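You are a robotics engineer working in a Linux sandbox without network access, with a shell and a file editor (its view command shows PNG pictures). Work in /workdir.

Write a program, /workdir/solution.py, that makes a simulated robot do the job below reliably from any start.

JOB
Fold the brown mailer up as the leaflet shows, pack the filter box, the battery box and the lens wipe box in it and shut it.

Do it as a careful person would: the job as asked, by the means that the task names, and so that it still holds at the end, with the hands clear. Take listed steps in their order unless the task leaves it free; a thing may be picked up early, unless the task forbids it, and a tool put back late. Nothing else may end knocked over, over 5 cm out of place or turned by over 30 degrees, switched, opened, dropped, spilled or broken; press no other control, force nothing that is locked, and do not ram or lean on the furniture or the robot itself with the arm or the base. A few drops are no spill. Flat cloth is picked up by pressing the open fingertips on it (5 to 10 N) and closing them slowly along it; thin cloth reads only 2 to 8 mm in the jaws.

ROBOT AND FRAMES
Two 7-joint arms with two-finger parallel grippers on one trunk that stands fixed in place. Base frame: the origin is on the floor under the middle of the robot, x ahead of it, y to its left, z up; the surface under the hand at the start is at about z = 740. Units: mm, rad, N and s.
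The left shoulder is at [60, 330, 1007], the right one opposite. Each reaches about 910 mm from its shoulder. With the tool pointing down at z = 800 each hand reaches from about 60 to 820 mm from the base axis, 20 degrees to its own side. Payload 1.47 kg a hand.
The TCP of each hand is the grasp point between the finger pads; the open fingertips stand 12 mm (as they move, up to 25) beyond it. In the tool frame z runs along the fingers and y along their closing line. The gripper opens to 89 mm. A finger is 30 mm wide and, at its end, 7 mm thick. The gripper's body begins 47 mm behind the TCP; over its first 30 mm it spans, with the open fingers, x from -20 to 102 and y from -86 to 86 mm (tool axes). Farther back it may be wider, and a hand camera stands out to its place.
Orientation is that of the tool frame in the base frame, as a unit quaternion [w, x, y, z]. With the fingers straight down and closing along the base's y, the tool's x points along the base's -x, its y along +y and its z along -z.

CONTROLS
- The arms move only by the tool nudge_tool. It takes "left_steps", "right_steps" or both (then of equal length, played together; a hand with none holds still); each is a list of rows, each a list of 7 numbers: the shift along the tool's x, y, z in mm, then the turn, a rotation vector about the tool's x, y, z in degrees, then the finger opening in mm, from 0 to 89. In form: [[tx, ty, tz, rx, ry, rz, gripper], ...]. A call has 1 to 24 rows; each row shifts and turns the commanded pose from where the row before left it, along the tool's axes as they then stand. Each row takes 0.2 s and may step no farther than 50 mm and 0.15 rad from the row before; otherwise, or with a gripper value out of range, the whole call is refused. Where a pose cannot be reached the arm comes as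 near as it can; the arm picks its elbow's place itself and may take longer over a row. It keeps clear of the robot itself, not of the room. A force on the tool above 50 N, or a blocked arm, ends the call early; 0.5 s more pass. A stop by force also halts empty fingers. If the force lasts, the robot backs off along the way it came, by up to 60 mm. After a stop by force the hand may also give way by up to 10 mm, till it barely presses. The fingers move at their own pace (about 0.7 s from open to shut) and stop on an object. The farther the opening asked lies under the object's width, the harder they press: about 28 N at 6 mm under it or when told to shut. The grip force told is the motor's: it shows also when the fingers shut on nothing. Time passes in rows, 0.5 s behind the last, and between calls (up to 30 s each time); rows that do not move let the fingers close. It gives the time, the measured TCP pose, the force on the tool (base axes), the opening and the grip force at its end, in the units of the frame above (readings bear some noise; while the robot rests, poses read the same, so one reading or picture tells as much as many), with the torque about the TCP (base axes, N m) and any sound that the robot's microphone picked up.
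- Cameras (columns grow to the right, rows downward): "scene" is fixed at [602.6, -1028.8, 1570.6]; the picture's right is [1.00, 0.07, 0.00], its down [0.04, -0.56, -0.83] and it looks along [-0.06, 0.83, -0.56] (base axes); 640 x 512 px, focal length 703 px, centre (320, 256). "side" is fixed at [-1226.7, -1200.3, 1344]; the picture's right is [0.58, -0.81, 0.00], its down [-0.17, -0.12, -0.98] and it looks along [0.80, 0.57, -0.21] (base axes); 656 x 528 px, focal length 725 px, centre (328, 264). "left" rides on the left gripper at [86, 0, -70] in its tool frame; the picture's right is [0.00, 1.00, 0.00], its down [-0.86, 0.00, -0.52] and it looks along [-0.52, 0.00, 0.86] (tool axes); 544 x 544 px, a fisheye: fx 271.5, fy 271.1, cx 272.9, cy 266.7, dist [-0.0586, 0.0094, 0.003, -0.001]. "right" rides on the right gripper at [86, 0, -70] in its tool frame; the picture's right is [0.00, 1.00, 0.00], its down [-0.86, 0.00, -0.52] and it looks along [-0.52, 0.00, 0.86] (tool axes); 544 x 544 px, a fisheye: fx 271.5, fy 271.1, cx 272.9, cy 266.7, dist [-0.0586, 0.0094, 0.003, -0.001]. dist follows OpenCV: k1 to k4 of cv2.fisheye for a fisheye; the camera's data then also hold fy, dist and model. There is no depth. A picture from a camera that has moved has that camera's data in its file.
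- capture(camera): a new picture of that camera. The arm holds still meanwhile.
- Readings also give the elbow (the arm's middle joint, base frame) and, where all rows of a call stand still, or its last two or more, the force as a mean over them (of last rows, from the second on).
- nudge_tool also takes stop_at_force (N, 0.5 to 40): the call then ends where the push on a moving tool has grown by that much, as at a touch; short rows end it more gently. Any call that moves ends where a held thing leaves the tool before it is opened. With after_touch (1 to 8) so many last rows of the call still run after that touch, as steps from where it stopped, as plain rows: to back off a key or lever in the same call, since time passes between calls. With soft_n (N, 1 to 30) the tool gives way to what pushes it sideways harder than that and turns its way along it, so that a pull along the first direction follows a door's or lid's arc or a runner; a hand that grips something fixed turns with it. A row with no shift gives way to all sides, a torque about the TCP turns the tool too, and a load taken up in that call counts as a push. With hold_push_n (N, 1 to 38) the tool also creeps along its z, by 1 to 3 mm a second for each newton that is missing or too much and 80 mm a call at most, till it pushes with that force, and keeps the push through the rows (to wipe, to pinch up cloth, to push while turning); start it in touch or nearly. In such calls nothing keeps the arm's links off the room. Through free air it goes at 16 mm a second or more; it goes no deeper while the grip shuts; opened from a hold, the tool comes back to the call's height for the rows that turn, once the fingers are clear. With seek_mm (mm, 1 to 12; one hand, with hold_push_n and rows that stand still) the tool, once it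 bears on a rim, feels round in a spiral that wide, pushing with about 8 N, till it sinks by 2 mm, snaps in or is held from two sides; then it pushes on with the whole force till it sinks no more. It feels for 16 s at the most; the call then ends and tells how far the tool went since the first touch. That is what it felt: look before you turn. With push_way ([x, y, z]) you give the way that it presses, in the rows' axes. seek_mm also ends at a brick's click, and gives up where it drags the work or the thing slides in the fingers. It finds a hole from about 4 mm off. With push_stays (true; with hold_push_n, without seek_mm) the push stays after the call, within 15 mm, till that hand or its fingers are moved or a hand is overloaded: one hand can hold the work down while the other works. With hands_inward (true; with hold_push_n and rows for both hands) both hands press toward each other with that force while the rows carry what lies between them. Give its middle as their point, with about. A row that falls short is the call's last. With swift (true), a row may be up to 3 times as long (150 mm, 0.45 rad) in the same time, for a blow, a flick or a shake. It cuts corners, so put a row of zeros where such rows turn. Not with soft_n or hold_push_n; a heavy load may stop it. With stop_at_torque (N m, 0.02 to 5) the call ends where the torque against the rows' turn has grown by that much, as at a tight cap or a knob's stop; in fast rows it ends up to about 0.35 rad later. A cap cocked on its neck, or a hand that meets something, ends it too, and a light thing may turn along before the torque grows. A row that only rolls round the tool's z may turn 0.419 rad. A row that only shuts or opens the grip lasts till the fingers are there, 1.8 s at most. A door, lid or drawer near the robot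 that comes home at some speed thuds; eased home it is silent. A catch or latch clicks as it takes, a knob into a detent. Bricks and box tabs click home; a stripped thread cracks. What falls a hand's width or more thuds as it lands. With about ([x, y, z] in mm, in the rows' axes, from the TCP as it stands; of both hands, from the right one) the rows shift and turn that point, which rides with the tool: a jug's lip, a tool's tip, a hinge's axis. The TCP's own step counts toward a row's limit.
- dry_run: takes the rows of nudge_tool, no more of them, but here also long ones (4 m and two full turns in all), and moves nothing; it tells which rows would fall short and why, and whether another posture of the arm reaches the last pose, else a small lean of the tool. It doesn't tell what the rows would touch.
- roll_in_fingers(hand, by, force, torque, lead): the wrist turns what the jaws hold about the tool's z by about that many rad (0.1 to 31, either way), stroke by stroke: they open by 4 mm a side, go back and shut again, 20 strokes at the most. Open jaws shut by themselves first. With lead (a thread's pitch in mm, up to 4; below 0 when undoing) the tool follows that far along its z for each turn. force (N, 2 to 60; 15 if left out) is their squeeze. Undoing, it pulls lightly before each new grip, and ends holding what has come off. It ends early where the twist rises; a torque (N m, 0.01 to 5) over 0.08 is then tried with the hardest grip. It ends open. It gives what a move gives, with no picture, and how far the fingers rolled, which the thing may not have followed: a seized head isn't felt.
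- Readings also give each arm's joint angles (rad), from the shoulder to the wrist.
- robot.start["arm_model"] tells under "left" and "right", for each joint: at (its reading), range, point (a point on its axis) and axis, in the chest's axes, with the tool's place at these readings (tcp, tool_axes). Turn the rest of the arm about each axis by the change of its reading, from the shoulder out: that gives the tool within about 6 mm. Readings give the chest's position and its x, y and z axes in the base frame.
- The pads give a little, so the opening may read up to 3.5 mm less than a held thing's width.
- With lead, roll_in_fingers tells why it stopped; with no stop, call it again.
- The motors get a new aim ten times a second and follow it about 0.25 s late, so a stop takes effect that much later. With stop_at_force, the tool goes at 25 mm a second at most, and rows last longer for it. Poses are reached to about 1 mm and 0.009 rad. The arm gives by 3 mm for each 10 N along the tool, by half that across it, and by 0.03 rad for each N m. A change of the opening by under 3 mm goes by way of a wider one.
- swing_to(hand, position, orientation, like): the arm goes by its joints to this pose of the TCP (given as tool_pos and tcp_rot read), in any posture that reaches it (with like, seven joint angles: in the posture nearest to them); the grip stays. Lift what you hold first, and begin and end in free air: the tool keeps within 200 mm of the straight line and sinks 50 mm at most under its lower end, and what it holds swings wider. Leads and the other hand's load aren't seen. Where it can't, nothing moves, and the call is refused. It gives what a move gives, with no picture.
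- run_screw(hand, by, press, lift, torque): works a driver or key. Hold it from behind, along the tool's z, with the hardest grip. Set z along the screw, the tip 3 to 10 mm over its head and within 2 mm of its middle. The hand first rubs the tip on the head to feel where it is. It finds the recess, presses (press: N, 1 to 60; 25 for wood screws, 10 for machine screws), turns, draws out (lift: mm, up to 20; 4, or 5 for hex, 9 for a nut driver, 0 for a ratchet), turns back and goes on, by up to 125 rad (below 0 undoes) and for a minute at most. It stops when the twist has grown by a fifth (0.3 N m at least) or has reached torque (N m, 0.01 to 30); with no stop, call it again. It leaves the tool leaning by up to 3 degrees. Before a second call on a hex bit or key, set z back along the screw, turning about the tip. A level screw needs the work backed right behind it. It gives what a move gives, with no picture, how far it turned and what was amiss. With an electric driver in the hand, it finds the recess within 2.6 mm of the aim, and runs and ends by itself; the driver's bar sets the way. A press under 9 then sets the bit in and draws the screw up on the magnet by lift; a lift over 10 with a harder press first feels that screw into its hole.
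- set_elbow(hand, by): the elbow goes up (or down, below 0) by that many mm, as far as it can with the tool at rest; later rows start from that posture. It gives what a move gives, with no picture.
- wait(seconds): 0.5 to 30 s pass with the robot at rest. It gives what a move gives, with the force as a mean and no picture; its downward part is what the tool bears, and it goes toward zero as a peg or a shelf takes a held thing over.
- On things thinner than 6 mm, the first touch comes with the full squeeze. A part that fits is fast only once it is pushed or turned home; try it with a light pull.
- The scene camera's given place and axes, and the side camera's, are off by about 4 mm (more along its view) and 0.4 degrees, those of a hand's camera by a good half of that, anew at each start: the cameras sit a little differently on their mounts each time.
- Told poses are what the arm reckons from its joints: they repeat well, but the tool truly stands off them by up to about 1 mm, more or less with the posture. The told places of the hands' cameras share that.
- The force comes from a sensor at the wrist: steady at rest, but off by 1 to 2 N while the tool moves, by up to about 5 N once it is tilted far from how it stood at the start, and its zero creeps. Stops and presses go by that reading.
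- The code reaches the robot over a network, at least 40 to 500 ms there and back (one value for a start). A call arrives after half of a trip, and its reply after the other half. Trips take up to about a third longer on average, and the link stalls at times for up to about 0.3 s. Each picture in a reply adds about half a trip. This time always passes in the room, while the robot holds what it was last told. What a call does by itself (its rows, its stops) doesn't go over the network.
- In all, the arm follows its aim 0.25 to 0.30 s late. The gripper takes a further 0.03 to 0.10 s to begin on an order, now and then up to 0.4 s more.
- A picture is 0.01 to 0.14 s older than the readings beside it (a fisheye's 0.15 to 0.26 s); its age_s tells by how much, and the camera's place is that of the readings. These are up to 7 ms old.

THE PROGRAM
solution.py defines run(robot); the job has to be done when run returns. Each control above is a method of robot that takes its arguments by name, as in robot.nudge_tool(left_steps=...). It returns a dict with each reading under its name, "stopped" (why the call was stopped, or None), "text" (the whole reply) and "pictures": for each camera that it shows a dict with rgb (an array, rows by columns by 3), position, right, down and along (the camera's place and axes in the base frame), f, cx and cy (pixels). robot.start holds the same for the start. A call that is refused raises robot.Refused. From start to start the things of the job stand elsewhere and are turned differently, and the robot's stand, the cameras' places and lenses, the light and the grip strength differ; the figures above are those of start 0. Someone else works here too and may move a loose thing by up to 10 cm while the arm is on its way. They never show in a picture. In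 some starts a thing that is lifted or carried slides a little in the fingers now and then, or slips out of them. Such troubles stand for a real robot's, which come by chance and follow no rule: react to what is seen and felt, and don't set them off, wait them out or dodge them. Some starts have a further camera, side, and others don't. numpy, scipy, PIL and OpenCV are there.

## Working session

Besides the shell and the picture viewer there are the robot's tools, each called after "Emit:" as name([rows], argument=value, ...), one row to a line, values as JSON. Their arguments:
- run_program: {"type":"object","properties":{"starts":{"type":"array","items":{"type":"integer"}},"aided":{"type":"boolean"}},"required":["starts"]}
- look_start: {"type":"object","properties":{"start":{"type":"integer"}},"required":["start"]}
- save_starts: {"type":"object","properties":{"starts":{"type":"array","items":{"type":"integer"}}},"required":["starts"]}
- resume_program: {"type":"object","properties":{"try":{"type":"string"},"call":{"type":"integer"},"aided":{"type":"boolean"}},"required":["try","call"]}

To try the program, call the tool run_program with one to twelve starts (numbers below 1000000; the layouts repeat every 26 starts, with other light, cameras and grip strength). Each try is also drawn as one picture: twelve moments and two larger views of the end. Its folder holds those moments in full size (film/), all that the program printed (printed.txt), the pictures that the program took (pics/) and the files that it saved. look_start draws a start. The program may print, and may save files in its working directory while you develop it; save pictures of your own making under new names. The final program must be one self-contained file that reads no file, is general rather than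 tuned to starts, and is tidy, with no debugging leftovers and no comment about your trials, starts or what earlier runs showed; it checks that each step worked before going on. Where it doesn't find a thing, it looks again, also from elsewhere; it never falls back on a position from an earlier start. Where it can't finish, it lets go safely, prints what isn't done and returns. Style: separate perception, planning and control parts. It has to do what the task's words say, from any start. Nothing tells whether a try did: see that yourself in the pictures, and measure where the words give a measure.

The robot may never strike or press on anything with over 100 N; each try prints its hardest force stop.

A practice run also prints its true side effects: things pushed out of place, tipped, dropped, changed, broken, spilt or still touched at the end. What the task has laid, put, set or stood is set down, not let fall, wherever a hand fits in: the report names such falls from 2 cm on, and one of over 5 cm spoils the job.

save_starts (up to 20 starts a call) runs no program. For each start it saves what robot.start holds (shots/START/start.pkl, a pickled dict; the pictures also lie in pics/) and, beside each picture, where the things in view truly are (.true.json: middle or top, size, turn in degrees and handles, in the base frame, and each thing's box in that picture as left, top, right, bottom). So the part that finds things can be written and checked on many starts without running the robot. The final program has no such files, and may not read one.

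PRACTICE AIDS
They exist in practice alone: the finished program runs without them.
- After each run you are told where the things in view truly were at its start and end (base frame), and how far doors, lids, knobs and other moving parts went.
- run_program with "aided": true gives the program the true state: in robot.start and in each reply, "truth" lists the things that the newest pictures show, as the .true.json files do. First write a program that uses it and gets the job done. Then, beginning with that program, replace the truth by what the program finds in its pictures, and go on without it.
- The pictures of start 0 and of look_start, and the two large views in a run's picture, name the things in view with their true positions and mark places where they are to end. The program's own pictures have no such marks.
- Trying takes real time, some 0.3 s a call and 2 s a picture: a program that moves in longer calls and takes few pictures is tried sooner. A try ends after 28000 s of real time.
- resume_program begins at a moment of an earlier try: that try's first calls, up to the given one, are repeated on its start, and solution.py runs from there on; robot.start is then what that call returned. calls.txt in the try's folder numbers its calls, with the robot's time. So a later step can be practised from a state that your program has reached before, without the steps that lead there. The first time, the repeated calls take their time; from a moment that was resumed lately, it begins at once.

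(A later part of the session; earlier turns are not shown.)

```bash
cd /workdir; ls; wc -l src/*.py dev/*.py; cat dev/build.sh; cat dev/hook.py; cat dev/x0.py
```

```text
dev
pics
runs
shots
solution.py
src
start0
   104 src/a_geom.py
   120 src/b_model.py
   338 src/c_see.py
   474 src/d_plan.py
   165 src/e_control.py
   593 src/f_job.py
    26 dev/cam.py
     7 dev/crop.py
    40 dev/e1.py
    49 dev/hook.py
    77 dev/lib0.py
    14 dev/mont.py
    19 dev/pics.py
  1635 dev/v055.py
    90 dev/view.py
     0 dev/x0.py
    26 dev/x1.py
    29 dev/x2.py
    12 dev/x3.py
     8 dev/x4.py
  3826 total
#!/bin/bash
# build.sh [experiment]  -> solution.py
cd /workdir
if [ -z "$1" ]; then cat src/[a-z]_*.py > solution.py; else cat src/[a-z]_*.py dev/hook.py dev/$1.py > solution.py; fi
python3 -c "compile(open('/workdir/solution.py').read(),'s','exec')"



import pickle as _pickle, sys as _sys
np.set_printoptions(suppress=True, precision=1, linewidth=200)
AB={'left':'L','right':'R','front':'f','back':'b','inner':'in','outer':'out','wall':'','lid':'lid','tuck':'tuck','flap':'','ear':'e','wing':'w','top':'top'}
_LOG=open('log.txt','w',buffering=1); _PICS=[]; _seen={}; _JOB=[]; _calls=[0]
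def _p(*a): print(*a,file=_LOG)
def angles(truth):
    o={}
    for t in truth or []:
        if 'now' in t: o[''.join(AB[x] for x in t['name'].replace('lid wing','wing').split()[2:])]='%.0f'%(t['now']+0.001)
        if t['name']=='brown mailer': o['~']='%d,%d,%d_y%.0f'%(*t['centre'],t['yaw'])+('_t%.0f'%t['tilt'] if t['tilt'] else '')
        if t['name'] in ITEMS: o[t['name'][:3]]='%d,%d,%d_y%.0f'%(*t['centre'],t['yaw'])+('_t%.0f'%t['tilt'] if t['tilt'] else '')
    return o
def _note(self,tag,*v):
    job=_JOB[0]; out=[]; r=job.body.reading
    for k,a in sorted(angles(job.body.robot.truth).items()):
        if _seen.get(k,'0')!=a and a!='-0': out.append(k+'='+a)
        _seen[k]=a
    _p('%5.1f #%d'%(r['time'],_calls[0]),tag,*[np.round(x,1) if not isinstance(x,str) else x for x in v],'|',*out)
    if tag in('look','survey'): _p('      seen',place_of(job.frame),*['%s=%.0f'%(''.join(AB[x] for x in k.split()),a) for k,a in job.folds.items()])
Job.note=Body.note=_note
def shot(job,*cams):
    for c in cams or ('scene',): job.body.robot.capture(camera=c); job.note('pic',c)
def true_folds(truth):
    return {t['name'][13:].replace(' wall top',' top').replace(' wall','').replace('lid wing','wing').replace(' flap',''):t['now'] for t in truth if 'now' in t}
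_STD=('stops so far','time','chest','truth','left_tool_pos','right_tool_pos','left_tcp_rot','right_tcp_rot','left_force','right_force','left_mean','right_mean','left_torque','right_torque','left_width','right_width','left_finger','right_finger','left_joint','right_joint','left_elbow','right_elbow','left_still','right_still','left joints allow','right joints allow')
class _Spy:
    def __init__(s,r): s._r=r; s.start=r.start; s.Refused=r.Refused; s.truth=r.start.get('truth')
    def __getattr__(s,n):
        f=getattr(s._r,n)
        def g(*a,**k):
            _calls[0]+=1
            r=f(*a,**k); s.truth=r.get('truth')
            if n!='capture':
                for l in r['text'].split('\n'):
                    if l.strip() and not l.startswith(_STD) and 'stop_at_force' not in k: _p('   >>',l[:150])
            else:
                job=_JOB[0]
                with open('pics.pkl','ab') as o: _pickle.dump(dict(call=_calls[0],hand=k['camera'],pic=r['pictures'][k['camera']],truth=r.get('truth'),frame=job.frame,folds=dict(job.folds),err={h:e.copy() for h,e in job.errors.items()}),o)
            return r
        return g
_init=Job.__init__
def _inited(self,robot): _JOB[:]=[self]; _init(self,_Spy(robot))
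Job.__init__=_inited
_tinit=Trouble.__init__
def _trouble(self,*a): _p('   !! TROUBLE',*a); _tinit(self,*a)
Trouble.__init__=_trouble
```

```bash
cd /workdir; cat src/f_job.py
```

```text
# ---------------------------------------------------------------------------
# The job
# ---------------------------------------------------------------------------

# Where the hands stand to look over the table: x, the y between them, how far out, and whether they look outward.
STATIONS = ((520, 0, 260, True), (520, 0, 120, False), (600, -40, 380, True), (400, 0, 200, True))


class Job:
    def __init__(self, robot):
        self.body = Body(robot)
        self.errors = {hand: np.zeros(6) for hand in HANDS}
        self.shoulders = np.array([self.body.arms[hand].points[0, :2] for hand in HANDS])
        self.room = None
        self.frame = None
        self.folds = {}
        self.items = {}
        self.inside = {}

    # Looking

    def view(self, hand):
        return View(self.body.picture(hand), self.errors[hand])

    def views(self, x, middle, out, outward):
        self.body.stand_both({hand: lookout(hand, x, middle, out, outward) for hand in HANDS})
        self.body.open_wide(HANDS)
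        return [self.view(hand) for hand in HANDS]

    def survey(self):
        """Finds the flat blank, the items and what bounds the table, and learns how the cameras sit."""
        views = self.views(*STATIONS[0])
        for station in STATIONS[1:]:
            views += self.views(*station)
            frame = find_blank(views)
            room = None if frame is None else find_room(views, frame)
            items = {name: find_item(views, name) for name in ITEMS}
            if room and all(items.values()):
                self.frame, self.room, self.items = frame, room, items
                self.note("survey", room.edge, *self.errors.values())
                return
        missing = [name for name in ITEMS if not items[name]]
        raise Trouble(f"the {missing[0] if missing else 'mailer'} was not found")

    def look(self, expected=None):
        """Measures the mailer anew; expected names the creases that should have new angles by now."""
        for back, out in ((100, 125), (40, 200), (150, 150)):
            views = self.views(self.frame[0, 3] - back, self.frame[1, 3], out, False)
            found = measure_mailer(views, self.frame, self.folds, expected or {})
            if found:
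                self.frame, self.folds = found
                self.note("look")
                return views
        raise Trouble("the mailer does not look as it should")

    def look_inside(self):
        """Notes where the items lie that are in the mailer, in its frame."""
        views = self.look()
        walls = dict(zip(PANELS, mailer_parts(self.frame, self.folds)))
        views = [view.past([walls["front"]] + [walls[name] for name in roll_folds(hand, 0, 0, 0)])
                 for hand, view in zip(HANDS, views)]
        for name in ITEMS:
            item = (find_item(views, name, TABLE_TOP + CARD, wholly=False)
                    or find_item(views, name, TABLE_TOP + CARD + 20, wholly=False))
            if item:
                x, y, _ = place_of(inverse(self.frame) @ item.frame)
                if abs(x) < FLOOR_X - 10 and abs(y) < FLOOR_Y - 8:
                    self.items[name], self.inside[name] = item, (x, y)
                    self.note("inside", name, x, y, item.share * 100, item.size.height)

    def find(self, name):
        """Looks for an item all over the table."""
        views = []
        for station in STATIONS:
            views += self.views(*station)
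            self.items[name] = find_item(views, name)
            if self.items[name]:
                return
        raise Trouble(f"the {name} was not found")

    # Moving about

    def placed(self, path):
        return [(self.frame @ m, opening) for m, opening in path]

    def go(self, hand, path, **options):
        self.body.go(hand, self.placed(path), **options)

    def where(self, hand):
        return inverse(self.frame) @ self.body.aim[hand]

    def felt(self, hand):
        return self.frame[:3, :3].T @ self.body.force(hand)

    def low(self, hand):
        return self.body.aim[hand][2, 3] < TABLE_TOP + CRUISE - 30

    def posture(self, hand, tools):
        arm = self.body.arms[hand]
        return best_posture(arm, [overhead(arm, tools[0])] + tools)

    def enter(self, hand, tools, opening):
        """Brings a hand over the first of these poses, in a posture that suits them all."""
        joints, cost = self.posture(hand, tools)
        self.note("enter", hand, cost)
        if cost > 6.0:
            raise Trouble(f"the {hand} arm does not reach its work")
        self.body.swing(hand, overhead(self.body.arms[hand], tools[0]), joints)
        self.body.opening[hand] = opening

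    def come(self, hand, path):
        """Like enter, for a path on the mailer; the other hand makes way if it has nothing to do."""
        if not self.low(OTHER[hand]):
            self.park(OTHER[hand])
        self.enter(hand, [self.frame @ m for m, _ in path], path[0][1])

    def rise(self, hand, distance=60.0):
        self.body.unpress(hand)
        away = drawn_back(self.body.aim[hand], distance)
        self.body.go(hand, [(away, None), (overhead(self.body.arms[hand], away), None)])

    def park(self, hand):
        if SIDE[hand] * (self.frame[1, 3] - self.body.aim[hand][1, 3]) < 290:
            self.body.stand(hand, lookout(hand, 340, self.frame[1, 3], 320, True))

    def back_off(self):
        """Lets go of everything and takes both hands up."""
        for hand in HANDS:
            self.body.aim[hand] = self.body.pose(hand)
            self.body.pressed.pop(hand, None)
            if self.low(hand):
                if self.body.holding(hand):
                    self.body.touch(hand, shifted(self.body.aim[hand], (TABLE_TOP - self.body.aim[hand][2, 3]) * Z), step=5.0)
                if self.body.width(hand) > 1.5:
                    self.body.grip(hand, self.body.width(hand) + 16)
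                self.rise(hand, 80)

    def attempt(self, step, *arguments):
        """Tries a step. Tells whether it went through; if not, the hands are taken clear."""
        try:
            step(*arguments)
            return True
        except Trouble as trouble:
            print(f"Trying again: {trouble}.")
            self.back_off()
            return False

    # Clearing the way and sliding the blank into place

    def arrange(self):
        self.survey()
        goal = work_place(self.room, self.items)
        for _ in range(12):
            place = place_of(self.frame)
            there = np.linalg.norm((place - goal)[:2]) < 8 and abs(wrap(place[2] - goal[2])) < 2.5
            route = place[None] if there else slide_route(self.room, self.shoulders, place, goal, self.items)
            needed = needed_space(route)
            blocking = [name for name in ITEMS if self.hindering(name, needed)]
            self.note("arrange", goal, len(route), *blocking)
            for name in sorted(blocking, key=lambda name: -nearest(needed, self.items[name])):
                if self.hindering(name, needed):
                    self.attempt(self.put_aside, name, needed)
            if there and not blocking:
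                return
            if not blocking:
                self.attempt(self.slide, *first_stretch(self.room, self.shoulders, route))
            self.survey()
        raise Trouble("the blank could not be slid to where it can be folded")

    def others(self, name):
        return [item for other, item in self.items.items() if other != name]

    def hindering(self, name, needed):
        item = self.items[name]
        return (nearest(needed, item) < 10
                or any(nearest(other.frame[:2, 3], item) < 55 for other in self.others(name)))

    def slide(self, cage, route):
        body = self.body
        if len(route) < 2:
            raise Trouble("the hands cannot get at the blank")
        corners = sorted(cage, key=lambda corner: -carry(on_table(*route[0]), corner)[1])
        paths = {}
        for hand, corner in zip(HANDS, corners):
            def cost(camera):
                tools = [m for m, _ in caging_path(corner, camera, route, 0.0)]
                return self.posture(hand, tools)[1] + 0.2 * crowding(self.room, tools)
            camera = min((Y, -Y), key=cost)
            paths[hand] = caging_path(corner, camera, route, 0.0)
            self.come(hand, [(inverse(self.frame) @ m, opening) for m, opening in paths[hand]])
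            body.go(hand, [(shifted(paths[hand][0][0], height * Z), 0.0) for height in (120, 32)])
            body.touch(hand, shifted(paths[hand][0][0], -5 * Z))
            height = body.aim[hand][2, 3] - paths[hand][0][0][2, 3]
            self.note("cage", hand, height)
            paths[hand] = caging_path(corner, camera, route, height - 0.5)
            if height > 6:
                break
        else:
            body.together({hand: paths[hand][:2] for hand in HANDS}, step=3)
            self.note("caged", *[body.force(hand) for hand in HANDS])
            body.together({hand: paths[hand][2:-1] for hand in HANDS}, step=12, turn=4)
            self.note("slid", *[body.force(hand) for hand in HANDS])
            body.together({hand: paths[hand][-1:] for hand in HANDS}, step=3)
        for hand in paths:
            self.rise(hand)

    # Handling the items

    def hand_for(self, name):
        return "left" if self.items[name].frame[1, 3] > self.frame[1, 3] else "right"

    def best_grip(self, name, grips, route):
        """Of the sides from which an item can be taken and these grips: the cost, the item so turned, the grasp."""
        item, options = self.items[name], []
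        for way in ways_round(item):
            for grip in grips:
                grasp = item_grasp(item.size, *grip)
                tools = [m @ grasp for m in route(way)]
                nearby = [shifted(tools[0], 150 * Z)] + tools[:5]
                cost = (self.posture(self.hand_for(name), tools)[1] + 0.002 * apart(tools[0], tools[-1])[1]
                        + 0.2 * crowding(self.room, nearby, self.frame if self.folds else None))
                options.append((cost, way, grasp))
        return min(options, key=lambda option: option[0])

    def pick(self, name, grips, route):
        """Grips an item. Returns the hand and the tool's poses along the route from there on."""
        body, hand, item = self.body, self.hand_for(name), self.items[name]
        _, way, grasp = self.best_grip(name, grips, route)
        self.park(OTHER[hand])
        self.enter(hand, [m @ grasp for m in route(way)], OPEN)
        for _ in range(4):
            body.go(hand, [(shifted(way @ grasp, 70 * Z), OPEN)])
            seen = find_item([self.view(hand)], name)
            if seen is None:
                raise Trouble(f"the {name} is not where it was")
            self.items[name] = seen
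            planned, way = way, min(ways_round(seen), key=lambda m: apart(m, way)[1])
            distance, angle = apart(planned, way)
            self.note("hover", name, distance, angle, seen.share * 100)
            if distance > 40 or angle > 20 or seen.size != item.size:
                raise Trouble(f"the {name} has moved")
            if distance > 12:
                continue
            opening = item.size.width + 26
            body.go(hand, [(shifted(way @ grasp, 60 * Z), opening)])
            if not body.touch(hand, way @ grasp, 4.0, 5.0) or body.aim[hand][2, 3] < (way @ grasp)[2, 3] + 2:
                body.grip(hand, item.size.width - 6)
                self.note("gripped", body.width(hand))
                if abs(body.width(hand) - item.size.width) < 4:
                    return hand, [m @ grasp for m in route(way)[1:]]
            body.grip(hand, opening)
        raise Trouble(f"the {name} could not be gripped")

    def transfer(self, name, grips, route):
        """Carries an item along a route and sets it down by feel, for it may have slid in the fingers."""
        body = self.body
        hand, tools = self.pick(name, grips, route)
        width = body.width(hand)
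        body.go(hand, [(m, None) for m in tools[:-1]] + [(shifted(tools[-1], 26 * Z), None)], step=25)
        if abs(body.width(hand) - width) > 4:
            raise Trouble(f"the {name} slipped out")
        body.touch(hand, shifted(tools[-1], -3 * Z), step=4.0)
        self.note("set down", body.aim[hand][:3, 3] - tools[-1][:3, 3], body.width(hand))
        body.grip(hand, width + 9)
        body.go(hand, [(shifted(tools[-1], 45 * Z), None)], step=15)
        return hand

    def move_to(self, name, place):
        """Moves an item to a place on the table, turned so that its hand takes it up again easily."""
        yaw = -90 - 40 * SIDE[self.hand_for(name)]
        self.rise(self.transfer(name, [(0, 10), (0, -10)], lambda way: aside_path(way, place, yaw)))
        self.items[name] = self.items[name]._replace(frame=on_table(*place, yaw))

    def put_aside(self, name, needed):
        shoulder = self.shoulders[HANDS.index(self.hand_for(name))]
        place = spare_place(self.room, shoulder, needed, self.items[name], self.others(name))
        if place is None:
            raise Trouble(f"there is no other place for the {name}")
        self.move_to(name, place)

    def put_in(self, name, slot):
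        def route(way):
            return carrying_path(self.frame, slot, way)
        grips = [(slot.grip_at, slot.tilt)]
        if self.best_grip(name, grips, route)[0] > 3.5:
            self.move_to(name, staging_place(self.room, self.frame, SIDE[self.hand_for(name)], self.others(name)))
        hand = self.transfer(name, grips, route)
        if slot.pushed_to is not None:
            self.body.grip(hand, 0)
            self.push(hand, pushing_path(slot, self.items[name].size, slot.x, slot.y))
        self.rise(hand, 90)

    def push(self, hand, path):
        over, behind, push, away = path
        self.go(hand, over, step=15)
        if self.body.touch(hand, self.frame @ behind, 4.0, 5.0):
            raise Trouble("a finger came down on something in the mailer")
        self.go(hand, push, step=4)
        self.note("pushed", self.felt(hand))
        self.go(hand, away, step=15)

    def push_on(self, name, x, y, beyond):
        hand, path = "right", pushing_path(SLOTS[name], self.items[name].size, x, y, beyond)
        self.come(hand, path[0] + path[2])
        self.go(hand, [(shifted(path[0][0][0], 100 * Z), 0.0)])
        self.push(hand, path)
        self.rise(hand, 90)

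    def pack(self, name):
        """Gets an item into the mailer and to its place there."""
        slot = SLOTS[name]
        if slot.pushed_to is None:
            gap = [x - math.copysign(self.items[other].size.width / 2, x) for other, (x, _) in self.inside.items()]
            slot = slot._replace(x=float(np.clip(np.mean(gap), -10, 10)))
        for _ in range(8):
            self.attempt(self.put_in, name, slot)
            self.look_inside()
            if name in self.inside:
                break
            self.find(name)
        else:
            raise Trouble(f"the {name} could not be packed")
        for _ in range(0 if slot.pushed_to is None else 3):
            x, y = self.inside[name]
            short = (slot.pushed_to - x) * math.copysign(1.0, slot.pushed_to)
            if short < 3.0:
                break
            self.attempt(self.push_on, name, x, y, short if short < 8 else 0.0)
            self.look_inside()

    # Folding

    def hold(self, hand, spot, force=24.0):
        """Presses the mailer on the table with the shut fingers."""
        self.come(hand, [(spot, 0.0)])
        self.go(hand, [(shifted(spot, 100 * Z), 0.0), (shifted(spot, 6 * Z), 0.0)])
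        free = self.body.force(hand)
        if not self.body.touch(hand, self.frame @ shifted(spot, -6 * Z)):
            raise Trouble("the mailer is not under the hand")
        self.note("touched", self.where(hand)[:3, 3] - spot[:3, 3])
        self.body.press(hand, force)
        self.note("held", self.where(hand)[:3, 3] - spot[:3, 3], self.body.force(hand) - free)

    def lift(self, hand, crease, camera, pin, then):
        """Raises a flat panel by its edge. The path that is to follow decides the posture."""
        def at(beyond, drop):
            tip = crease.at(crease.reach + beyond, 0) - drop * Z
            return crease.finger(tip, LIFT_LEAN, camera, LIFT_OPENING)
        self.come(hand, [at(8, 0)] + then)
        self.go(hand, [at(8, -90)])
        if self.folds.get(crease.name, 0.0) > 22:
            return
        self.go(hand, [at(8, -6)])
        free = self.felt(hand)
        self.body.touch(hand, self.frame @ at(8, 7)[0])
        drop = at(8, 0)[0][2, 3] - self.where(hand)[2, 3] + 0.7
        self.go(hand, [at(8, drop), at(-5, drop)], step=3)
        for _ in range(3):
            push = (self.felt(hand) - free) @ crease.out
            self.note("lift", drop, self.felt(hand) - free, self.felt(OTHER[hand]))
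            if abs(push - pin) < 1.5:
                break
            crease.point += crease.out * (push - pin) / 2.0
            self.go(hand, [at(-5, drop)], step=3)
        path = lifting_path(crease, camera, drop)
        self.go(hand, path[:6], step=4)
        self.note("lifting", self.felt(hand) - free)
        self.go(hand, path[6:], step=6)

    def check_card(self, hand, what):
        self.note("grasp", what, self.body.width(hand), self.felt(hand))
        if not 1.2 < self.body.width(hand) < 6.0:
            raise Trouble(f"the {hand} hand did not get hold of the {what}")

    def overbend(self, hand, there, back, seconds=5.0):
        """Holds a crease bent past its mark until it has taken the fold, and eases it back."""
        self.go(hand, there, step=10, turn=5)
        self.body.wait(seconds)
        self.note("peak", self.felt(hand))
        self.go(hand, back, step=10, turn=5)

    def raise_wall(self, wall):
        end = END[wall]
        crease = Crease(f"right {wall} ear", along=end * (FLOOR_Y + 26))
        there, back = wall_path(wall)
        self.hold("left", wall_hold(wall))
        self.lift("right", crease, end * Y, 8.0, there)
        self.go("right", shovel_path(crease, end * Y, 60) + [ear_grasp(wall, 0, 60, LIFT_OPENING)], step=8)
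        self.body.grip("right", 0)
        self.check_card("right", "ear")
        self.rise("left")
        self.park("left")
        self.overbend("right", there, back, 6.0)
        self.body.grip("right", 30)
        self.rise("right")

    def hold_floor(self, hand):
        self.hold(hand, floor_hold(hand))

    def hold_ears(self, hand):
        path = squaring_path(hand)
        self.come(hand, path)
        self.go(hand, path[:2])
        self.go(hand, path[2:-1], step=1.5)
        self.note("square", self.body.width(hand), self.felt(hand))
        if not self.body.touch(hand, self.frame @ path[-1][0], 4.0):
            raise Trouble("the ears are not under the hand")
        self.note("touched", self.where(hand)[:3, 3], self.felt(hand))
        self.body.press(hand, 12.0)
        self.note("held", self.where(hand)[:3, 3], self.felt(hand))

    def fold_ear(self, hand, wall):
        there, back = ear_path(hand, wall)
        self.come(hand, there)
        self.go(hand, there[:2])
        self.go(hand, there[2:], step=8)
        self.note("ear", self.felt(hand))
        self.body.wait(4)
        self.go(hand, back, step=10)
        self.rise(hand)

    def raise_side(self, hand):
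        crease = Crease(f"{hand} inner")
        there, back = side_path(hand)
        self.lift(hand, crease, Y, 9.0, there)
        self.go(hand, shovel_path(crease, Y, 75) + [inner_grasp(hand, 0, 67, LIFT_OPENING)], step=8)
        self.body.grip(hand, 0)
        self.check_card(hand, "side wall")
        self.overbend(hand, there, back, 3.0)
        self.body.grip(hand, 30)
        self.rise(hand)

    def roll_side(self, hand, ease):
        body = self.body
        over, down = roll_path(hand)
        self.come(hand, over + down)
        self.go(hand, over[:2])
        self.go(hand, over[2:], step=8, turn=4)
        self.note("over", self.felt(hand))
        free, clicks = body.force(hand), body.clicks
        if ease:
            body.work(OTHER[hand], [(shifted(body.aim[OTHER[hand]], ease * Z), None)], step=2)
        self.note("eased", self.felt(OTHER[hand]))
        body.work(hand, self.placed(down), step=4, turn=4)
        body.grip(hand, 0)
        self.note("pinch", body.width(hand), self.felt(hand))
        body.settle(hand)
        self.note("soft", body.width(hand), self.felt(hand), self.where(hand)[:3, 3])
        body.grip(hand, 6.5)
        for _ in range(3):
            body.load(hand, 39, free, (self.frame @ straddle(hand, 90, 100, 4)[0])[2, 3])
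            body.wait(3)
            self.note("pressed", body.clicks - clicks, self.felt(hand))
            body.work(hand, [(body.pose(hand), None)], step=3)
            if body.clicks > clicks:
                break
            body.work(hand, [(shifted(body.aim[hand], 8 * Z), 0.0)], step=3)
            body.settle(hand)
            body.grip(hand, 6.5)
        body.grip(hand, 30)
        self.rise(hand)

    def fold_wings(self):
        body = self.body
        paths = {hand: wing_path(hand, self.folds["lid"], self.folds.get(f"{hand} wing", 0.0)) for hand in HANDS}
        for hand in HANDS:
            self.enter(hand, [self.frame @ m for m, _ in paths[hand][0] + paths[hand][1]], 44.0)
        body.together({hand: self.placed(paths[hand][0]) for hand in HANDS}, step=25)
        body.together({hand: [(body.aim[hand], 0.0)] for hand in HANDS})
        for hand in HANDS:
            self.check_card(hand, "wing")
        body.together({hand: self.placed(paths[hand][1]) for hand in HANDS}, step=6, turn=4)
        self.note("wings", *[self.felt(hand) for hand in HANDS])

    def let_go(self, hand):
        self.body.grip(hand, 24)
        self.rise(hand, 70)

    def fold_flaps(self, hand):
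        """One hand keeps the lid lowered by its wing until the other has taken the tuck flap."""
        lid = self.folds["lid"]
        if lid < HANDOVER - 10:
            self.fold_wings()
            self.let_go(hand)
            lid = HANDOVER
        reach, lower, bend, back = tuck_path(hand, lid, self.folds.get("tuck", 0.0))
        self.come(hand, reach + lower + bend)
        self.go(hand, reach, step=25)
        self.body.grip(hand, 0)
        self.check_card(hand, "tuck flap")
        if self.low(OTHER[hand]):
            self.let_go(OTHER[hand])
        self.hold(OTHER[hand], rim_hold(OTHER[hand]), 20.0)
        self.overbend(hand, lower, bend[:1])
        self.overbend(hand, bend[1:], back)
        self.let_go(hand)
        self.rise(OTHER[hand])

    def shut_lid(self, hand):
        path = closing_path(hand)
        self.hold(OTHER[hand], rim_hold(OTHER[hand]), 20.0)
        self.come(hand, path)
        self.go(hand, path[:1])
        for stop in path[1:]:
            self.body.work(hand, self.placed([stop]), step=4, turn=3)
            self.note("shut", self.body.width(hand), self.felt(hand))
        spot = tool_pose(vec(0, -42, RIM - 1), Z, SIDE[hand] * X)
        self.body.work(hand, self.placed([(shifted(spot, 6 * Z), 0.0)]), step=4, turn=3)
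        self.body.touch(hand, self.frame @ spot, 9.0)
        self.body.wait(6)
        self.note("pressed", self.where(hand)[:3, 3] - spot[:3, 3], self.felt(hand))
        self.rise(hand)
        self.rise(OTHER[hand])

    def square_up(self):
        """Presses the back wall upright again, which shutting the lid may have pushed outward."""
        paths = {hand: clamp_path(wall) for hand, wall in zip(HANDS, END)}
        for hand in HANDS:
            self.come(hand, paths[hand])
            self.go(hand, paths[hand][:2])
        self.body.move({hand: self.placed(paths[hand][2:3]) for hand in HANDS}, step=2, stop_at_force=9)
        self.note("clamped", *[self.felt(hand) for hand in HANDS])
        self.body.together({hand: self.placed(paths[hand][3:]) for hand in HANDS}, step=3)
        for hand in HANDS:
            self.rise(hand)

    def achieve(self, what, expected, least, step, *arguments):
        """Repeats a step until the creases named in least are seen to be bent that far."""
        for _ in range(3):
            self.attempt(step, *arguments)
            self.look(expected)
            if all(self.folds[name] > angle for name, angle in least.items()):
                return
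        raise Trouble(f"the {what} could not be folded")

    def with_floor_held(self, step, hand, *arguments):
        self.hold_floor(OTHER[hand])
        step(hand, *arguments)
        self.rise(OTHER[hand])

    def walls(self):
        for wall in END:
            expected = {wall: 78, f"right {wall} ear": 12, **({"lid": 0} if wall == "back" else {})}
            self.achieve(f"{wall} wall", expected, {wall: 62}, self.raise_wall, wall)

    def fold_ears(self, hand):
        for wall in END:
            self.fold_ear(hand, wall)

    def ears(self):
        for hand in HANDS:
            names = [f"{hand} {wall} ear" for wall in END]
            self.achieve(f"{hand} ears", dict.fromkeys(names, 82), dict.fromkeys(names, 60),
                         self.with_floor_held, self.fold_ears, hand)

    def sides(self):
        for hand in ("right", "left"):
            self.achieve(f"{hand} side wall", roll_folds(hand, 44, 2, 26), {f"{hand} outer": 30},
                         self.with_floor_held, self.raise_side, hand)

    def roll_first_side(self, hand):
        self.hold_ears(OTHER[hand])
        self.roll_side(hand, 7.0)
        self.rise(OTHER[hand])

    def rolls(self):
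        for hand, step in (("right", (self.roll_first_side, "right")), ("left", (self.with_floor_held, self.roll_side, "left", 0.0))):
            expected = {"front": 88, "back": 88, f"{hand} front ear": 90, f"{hand} back ear": 90, **roll_folds(hand, 90, 90, 90)}
            self.achieve(f"{hand} side wall", expected, {f"{hand} outer": 80, f"{hand} inner": 70}, *step)

    def packing(self):
        for name in SLOTS:
            self.pack(name)

    def closing(self):
        wings = {f"{hand} wing": 88 for hand in HANDS}
        self.achieve("lid's flaps", {"lid": 52, "tuck": 48, **wings}, {"lid": 36, "tuck": 30}, self.fold_flaps, "right")
        self.achieve("lid", {"lid": 90, "tuck": 90}, {"lid": 76, "tuck": 76}, self.shut_lid, "right")
        if self.folds["back"] < 87:
            self.attempt(self.square_up)
            self.look({"back": 90})


def run(robot):
    job = Job(robot)
    try:
        for step in (job.arrange, job.walls, job.ears, job.sides, job.rolls, job.packing, job.closing):
            step()
        print("The mailer is folded, packed and shut.")
    except Trouble as trouble:
        print(f"Not done: {trouble}.")
        with contextlib.suppress(Trouble):
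            job.back_off()
```

```bash
cd /workdir; cat src/e_control.py
```

```text
# ---------------------------------------------------------------------------
# Control
# ---------------------------------------------------------------------------

SLIPPED = "left the tool"


class Body:
    """The two arms: their readings, and moves given as tool poses in the base frame."""

    def __init__(self, robot):
        self.robot = robot
        self.reading = robot.start
        self.clicks = 0
        self.pressed = {}
        self.arms = {hand: Arm(robot.start, hand) for hand in HANDS}
        self.aim = {hand: self.pose(hand) for hand in HANDS}
        self.opening = {hand: min(OPEN, self.width(hand)) for hand in HANDS}

    def pose(self, hand):
        w, x, y, z = self.reading[hand + "_tcp_rot"]
        return pose(self.reading[hand + "_tool_pos"], Rotation.from_quat([x, y, z, w]).as_matrix())

    def force(self, hand):
        return np.array(self.reading[hand + "_force"], float)

    def width(self, hand):
        return float(self.reading[hand + "_width"])

    def holding(self, hand):
        """Whether the fingers have stopped on something thicker than card."""
        return self.width(hand) > max(14.0, self.opening[hand] + 2.0)

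    def picture(self, hand):
        return self.robot.capture(camera=hand)["pictures"][hand]

    def call(self, control, **arguments):
        try:
            self.reading = getattr(self.robot, control)(**arguments)
        except self.robot.Refused as refusal:
            self.aim = {hand: self.pose(hand) for hand in HANDS}
            raise Trouble(f"{control} was refused: {refusal}") from None
        self.clicks += str(self.reading.get("heard") or "").count("click")

    def wait(self, seconds):
        self.call("wait", seconds=seconds)

    def rows(self, paths, step, turn):
        """Cuts the paths (hand: [(pose, opening), ...]) into rows that are played together."""
        rows = {hand: [] for hand in paths}
        for stops in zip(*paths.values()):
            gaps = [apart(self.aim[hand], goal) for hand, (goal, _) in zip(paths, stops)]
            count = max(1, math.ceil(max(max(d / step, a / turn) for d, a in gaps) - 1e-6))
            for hand, (goal, opening) in zip(paths, stops):
                begin = self.aim[hand]
                if opening is not None:
                    self.opening[hand] = float(min(OPEN, max(0.0, opening)))
                for i in range(1, count + 1):
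                    now = blend(begin, goal, i / count)
                    change = inverse(self.aim[hand]) @ now
                    rows[hand].append([*map(float, change[:3, 3]),
                                       *map(float, np.degrees(rotvec(change[:3, :3]))), self.opening[hand]])
                    self.aim[hand] = now
        return rows

    def move(self, paths, step=40.0, turn=8.0, **options):
        """Plays the paths. Returns why the move was stopped, or None."""
        rows = self.rows(paths, step, turn)
        count = len(next(iter(rows.values())))
        size = math.ceil(count / math.ceil(count / 24))
        for first in range(0, count, size):
            steps = {hand + "_steps": rows[hand][first:first + size] for hand in rows}
            self.call("nudge_tool", **steps, **options)
            if self.reading["stopped"]:
                break
        if self.reading["stopped"] or "hold_push_n" in options:
            for hand in paths:
                self.aim[hand] = self.pose(hand)
        return self.reading["stopped"]

    def go(self, hand, path, **options):
        """A move of one hand that is not meant to be stopped."""
        self.together({hand: path}, **options)

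    def together(self, paths, **options):
        stopped = self.move(paths, **options)
        if stopped:
            raise Trouble(f"a move was stopped: {stopped}")

    def work(self, hand, path, **options):
        """A move in which card may come and go between the fingers."""
        for stop in path:
            for _ in range(4):
                stopped = self.move({hand: [stop]}, **options)
                if not stopped:
                    break
                if SLIPPED not in stopped:
                    raise Trouble(f"a move was stopped: {stopped}")

    def touch(self, hand, goal, force=3.0, step=2.0):
        """Moves toward a pose until the hand feels something. Tells whether it did."""
        return bool(self.move({hand: [(goal, None)]}, step=step, stop_at_force=force))

    def grip(self, hand, opening):
        self.work(hand, [(self.aim[hand], opening)])

    def settle(self, hand):
        """Lets the tool give way until it sits square on what it grips."""
        self.move({hand: [(self.aim[hand], None)] * 10}, soft_n=3)
        self.aim[hand] = self.pose(hand)

    def load(self, hand, force, free, floor):
        """Steps straight down until the tool bears this much more than when free, or gets as low as floor."""
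        for _ in range(24):
            push = self.force(hand) - free
            if push[2] > force - 1.5 or self.pose(hand)[2, 3] < floor:
                break
            step = 0.35 * push * (1, 1, 0) - min(4.0, 0.5 * (force - push[2])) * Z
            self.work(hand, [(shifted(self.aim[hand], step), None)], step=2)
            self.note("load", self.width(hand), self.force(hand) - free, self.pose(hand)[2, 3] - 740)

    def press(self, hand, force):
        """From a touch, presses straight down and keeps it up. The arm would give outward under the load."""
        inward = unit((self.arms[hand].points[0] - self.aim[hand][:3, 3]) * (1, 1, 0))
        self.pressed[hand] = force * (0.27 * inward - 0.5 * Z)
        self.go(hand, [(shifted(self.aim[hand], self.pressed[hand]), None)], step=3)
        self.bear_down(hand, force, 4, push_stays=True)

    def unpress(self, hand):
        if hand in self.pressed:
            self.work(hand, [(shifted(self.aim[hand], -self.pressed.pop(hand)), None)], step=3)

    def bear_down(self, hand, force, rows, **options):
        self.move({hand: [(self.aim[hand], None)] * rows}, hold_push_n=force,
                push_way=[float(v) for v in -self.aim[hand][2, :3]], **options)

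    def swing(self, hand, goal, joints):
        if joints is None:
            raise Trouble(f"the {hand} arm does not reach so far")
        turn = np.roll(Rotation.from_matrix(goal[:3, :3]).as_quat(), 1)
        self.call("swing_to", hand=hand, position=goal[:3, 3].tolist(), orientation=turn.tolist(), like=joints.tolist())
        self.aim[hand] = self.pose(hand)
        if self.reading["stopped"]:
            raise Trouble(f"a swing was stopped: {self.reading['stopped']}")

    def stand(self, hand, goal):
        """Swings a hand to a pose in free air, unless it is there."""
        distance, angle = apart(self.aim[hand], goal)
        if distance > 25 or angle > 10:
            self.swing(hand, goal, best_posture(self.arms[hand], [goal])[0])

    def stand_both(self, goals):
        """Stands both hands, in the order in which they are not in each other's way."""
        first, second = sorted(HANDS, key=lambda hand: SIDE[hand] * (goals[hand][1, 3] - self.aim[hand][1, 3]))
        try:
            self.stand(first, goals[first])
        except Trouble:
            first, second = second, first
            self.stand(first, goals[first])
        self.stand(second, goals[second])

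    def open_wide(self, hands):
        hands = [hand for hand in hands if self.width(hand) < OPEN - 5]
        if hands:
            self.move({hand: [(self.aim[hand], OPEN)] for hand in hands})
```

```bash
cd /workdir; cat src/a_geom.py src/b_model.py
```

```text
"""Folds the brown mailer, packs the three small boxes in it and shuts it.

Parts: geometry and models, perception, planning, control, and the job itself.
Lengths are in mm, forces in N, angles in degrees (joint angles in rad).
"""
import contextlib
import copy
import math
from collections import namedtuple

import cv2
import numpy as np
from scipy.spatial.transform import Rotation

# ---------------------------------------------------------------------------
# Geometry
# ---------------------------------------------------------------------------

HANDS = ("left", "right")
SIDE = {"left": -1.0, "right": 1.0}
END = {"front": -1.0, "back": 1.0}
OTHER = {"left": "right", "right": "left"}
X, Y, Z = np.eye(3)


class Trouble(Exception):
    """A step did not work and could not be put right."""


def vec(*values):
    return np.array(values, float)


def unit(v):
    return v / np.linalg.norm(v)


def sin(angle):
    return math.sin(math.radians(angle))


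def cos(angle):
    return math.cos(math.radians(angle))


def wrap(angle, period=360.0):
    return (angle + period / 2) % period - period / 2


def ramp(t, ts, values):
    return float(np.interp(t, ts, values))


def spin(axis, angle):
    """Rotation matrix about a unit axis."""
    x, y, z = axis
    k = np.array([[0, -z, y], [z, 0, -x], [-y, x, 0]])
    return np.eye(3) + sin(angle) * k + (1 - cos(angle)) * k @ k


def pose(position=(0, 0, 0), rotation=None):
    m = np.eye(4)
    m[:3, 3] = position
    if rotation is not None:
        m[:3, :3] = rotation
    return m


def about(point, axis, angle):
    """The motion that turns space about a line."""
    r = spin(axis, angle)
    return pose(np.asarray(point) - r @ point, r)


def inverse(m):
    return pose(-m[:3, :3].T @ m[:3, 3], m[:3, :3].T)


def carry(m, points):
    return np.asarray(points, float) @ m[:3, :3].T + m[:3, 3]


def rotvec(r):
    return Rotation.from_matrix(r).as_rotvec()


def blend(a, b, t):
    turn = Rotation.from_rotvec(t * rotvec(a[:3, :3].T @ b[:3, :3])).as_matrix()
    return pose(a[:3, 3] + t * (b[:3, 3] - a[:3, 3]), a[:3, :3] @ turn)


def apart(a, b):
    """Distance and angle between two poses."""
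    return (float(np.linalg.norm(a[:3, 3] - b[:3, 3])),
            math.degrees(np.linalg.norm(rotvec(a[:3, :3].T @ b[:3, :3]))))


def flat_pose(x, y, yaw, z):
    return pose((x, y, z), spin(Z, yaw))


def yaw_of(m):
    return math.degrees(math.atan2(m[1, 0], m[0, 0]))


# ---------------------------------------------------------------------------
# Models: the mailer, the gripper, the arm
# ---------------------------------------------------------------------------
# The mailer's frame lies on the table under the middle of its floor: x toward its
# right side wall, y toward its lid.

TABLE_TOP = 740.0
OPEN = 89.0
LEVER = 200.0
CARD = 3.0
MID = CARD / 2
FLOOR_X, FLOOR_Y, WALL = 98.3, 61.5, 63.0
EAR_X, EAR_END = 95.0, 151.5
ROLL_X, INNER_X, INNER_END = 161.5, 168.3, 229.5
LID_Y, TUCK_Y, TUCK_END = 124.4, 244.2, 301.0
WING_X, WING_END = 87.0, 141.0
RIM = 66.2

Item = namedtuple("Item", "width length height")
ITEMS = {"battery box": Item(44.0, 64.0, 22.0), "lens wipe box": Item(48.0, 68.0, 18.0),
         "filter box": Item(54.0, 54.0, 17.0)}


def mirrored(points):
    return [(-x, y) for x, y in reversed(points)]


def build_panels():
    """name: (parent, point on the crease, its axis, outline when flat)."""
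    notch = [(11 * cos(a), -LID_Y + 11 * sin(a)) for a in (180, 135, 90, 45, 0)]
    tuck = [(83, TUCK_Y), (83, 283), (80.5, 292), (74, 298.5), (65, TUCK_END)]
    panels = {
        "floor": (None, None, None, [(-FLOOR_X, -FLOOR_Y), (FLOOR_X, -FLOOR_Y),
                                     (FLOOR_X, FLOOR_Y), (-FLOOR_X, FLOOR_Y)]),
        "front": ("floor", (0, -FLOOR_Y), -X, [(-EAR_X, -FLOOR_Y), (-EAR_X, -LID_Y), *notch,
                                               (EAR_X, -LID_Y), (EAR_X, -FLOOR_Y)]),
        "back": ("floor", (0, FLOOR_Y), X, [(-EAR_X, FLOOR_Y), (EAR_X, FLOOR_Y),
                                            (EAR_X, LID_Y), (-EAR_X, LID_Y)]),
        "lid": ("back", (0, LID_Y), X, [(-WING_X, LID_Y), (WING_X, LID_Y),
                                        (WING_X, TUCK_Y), (-WING_X, TUCK_Y)]),
        "tuck": ("lid", (0, TUCK_Y), X, tuck + mirrored(tuck)),
    }
    ear = [(EAR_X, 63.5), (148, 64), (EAR_END, 68), (EAR_END, 107), (127, 120), (EAR_X, 123)]
    wing = [(WING_X, 126), (100, 129), (112, 138), (124, 152), (WING_END, 180),
            (WING_END, 219), (WING_X, 237)]
    right = {
        "back ear": ("back", EAR_X, ear),
        "front ear": ("front", EAR_X, [(x, -y) for x, y in reversed(ear)]),
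        "wing": ("lid", WING_X, wing),
        "outer": ("floor", FLOOR_X, [(FLOOR_X, -62.5), (ROLL_X, -62.5), (ROLL_X, 62.5), (FLOOR_X, 62.5)]),
        "top": ("{} outer", ROLL_X, [(ROLL_X, -58.5), (INNER_X, -58.5), (INNER_X, 58.5), (ROLL_X, 58.5)]),
        "inner": ("{} top", INNER_X, [(INNER_X, -58.5), (INNER_END, -55.3), (INNER_END, 55.3), (INNER_X, 58.5)]),
    }
    for hand, s in SIDE.items():
        for name, (parent, x, outline) in right.items():
            panels[f"{hand} {name}"] = (parent.format(hand), (s * x, 0), -s * Y,
                                        outline if s > 0 else mirrored(outline))
    return panels


PANELS = build_panels()


def panel_pose(name, folds):
    """The motion that takes a panel from flat to where these crease angles put it."""
    parent, point, axis, _ = PANELS[name]
    if parent is None:
        return np.eye(4)
    return panel_pose(parent, folds) @ about(vec(*point, MID), axis, folds.get(name, 0.0))


def tip_reach(opening):
    """How far the fingertips stand beyond the TCP."""
    return math.sqrt(55.0 ** 2 - (opening / 2 - 9.0) ** 2) - 30.0


def finger_thickness(above_tip):
    return 7.0 + 0.42 * above_tip


class Arm:
    """Kinematics of one arm, in the base frame."""

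    def __init__(self, start, hand):
        model = start["arm_model"][hand]
        chest = pose(start["chest position"], np.array(start["chest axes"], float).T)
        self.zero = np.array(model["at"])
        self.low, self.high = np.array(model["range"]).T
        self.points = carry(chest, model["point"])
        self.axes = np.array([unit(chest[:3, :3] @ a) for a in model["axis"]])
        turn = Rotation.from_matrix(np.array(model["tool_axes"]).T).as_matrix()
        self.tool = chest @ pose(model["tcp"], turn)

    def forward(self, joints):
        """The tool's pose, the joints' places and their axes."""
        m, points, axes = np.eye(4), [], []
        for point, axis, turn in zip(self.points, self.axes, np.degrees(joints - self.zero)):
            points.append(m[:3, :3] @ point + m[:3, 3])
            axes.append(m[:3, :3] @ axis)
            m = m @ about(point, axis, turn)
        return m @ self.tool, np.array(points), np.array(axes)

    def reach(self, joints):
        """The tool's pose, the joints' places, and how the joints move the tool."""
        tool, points, axes = self.forward(joints)
        return tool, points, np.vstack([np.cross(axes, tool[:3, 3] - points).T, LEVER * axes.T])

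    def solve(self, goal, joints, rounds=40):
        """The nearest joint angles that reach a pose, and by how much they miss it."""
        joints = np.array(joints, float)
        for _ in range(rounds):
            tool, _, jac = self.reach(joints)
            miss = np.r_[goal[:3, 3] - tool[:3, 3], LEVER * rotvec(goal[:3, :3] @ tool[:3, :3].T)]
            if np.linalg.norm(miss) < 0.3:
                break
            step = jac.T @ np.linalg.solve(jac @ jac.T + 25 * np.eye(6), miss)
            joints = np.clip(joints + step * min(1.0, 0.4 / np.abs(step).max()), self.low, self.high)
        return joints, float(np.linalg.norm(miss))
```

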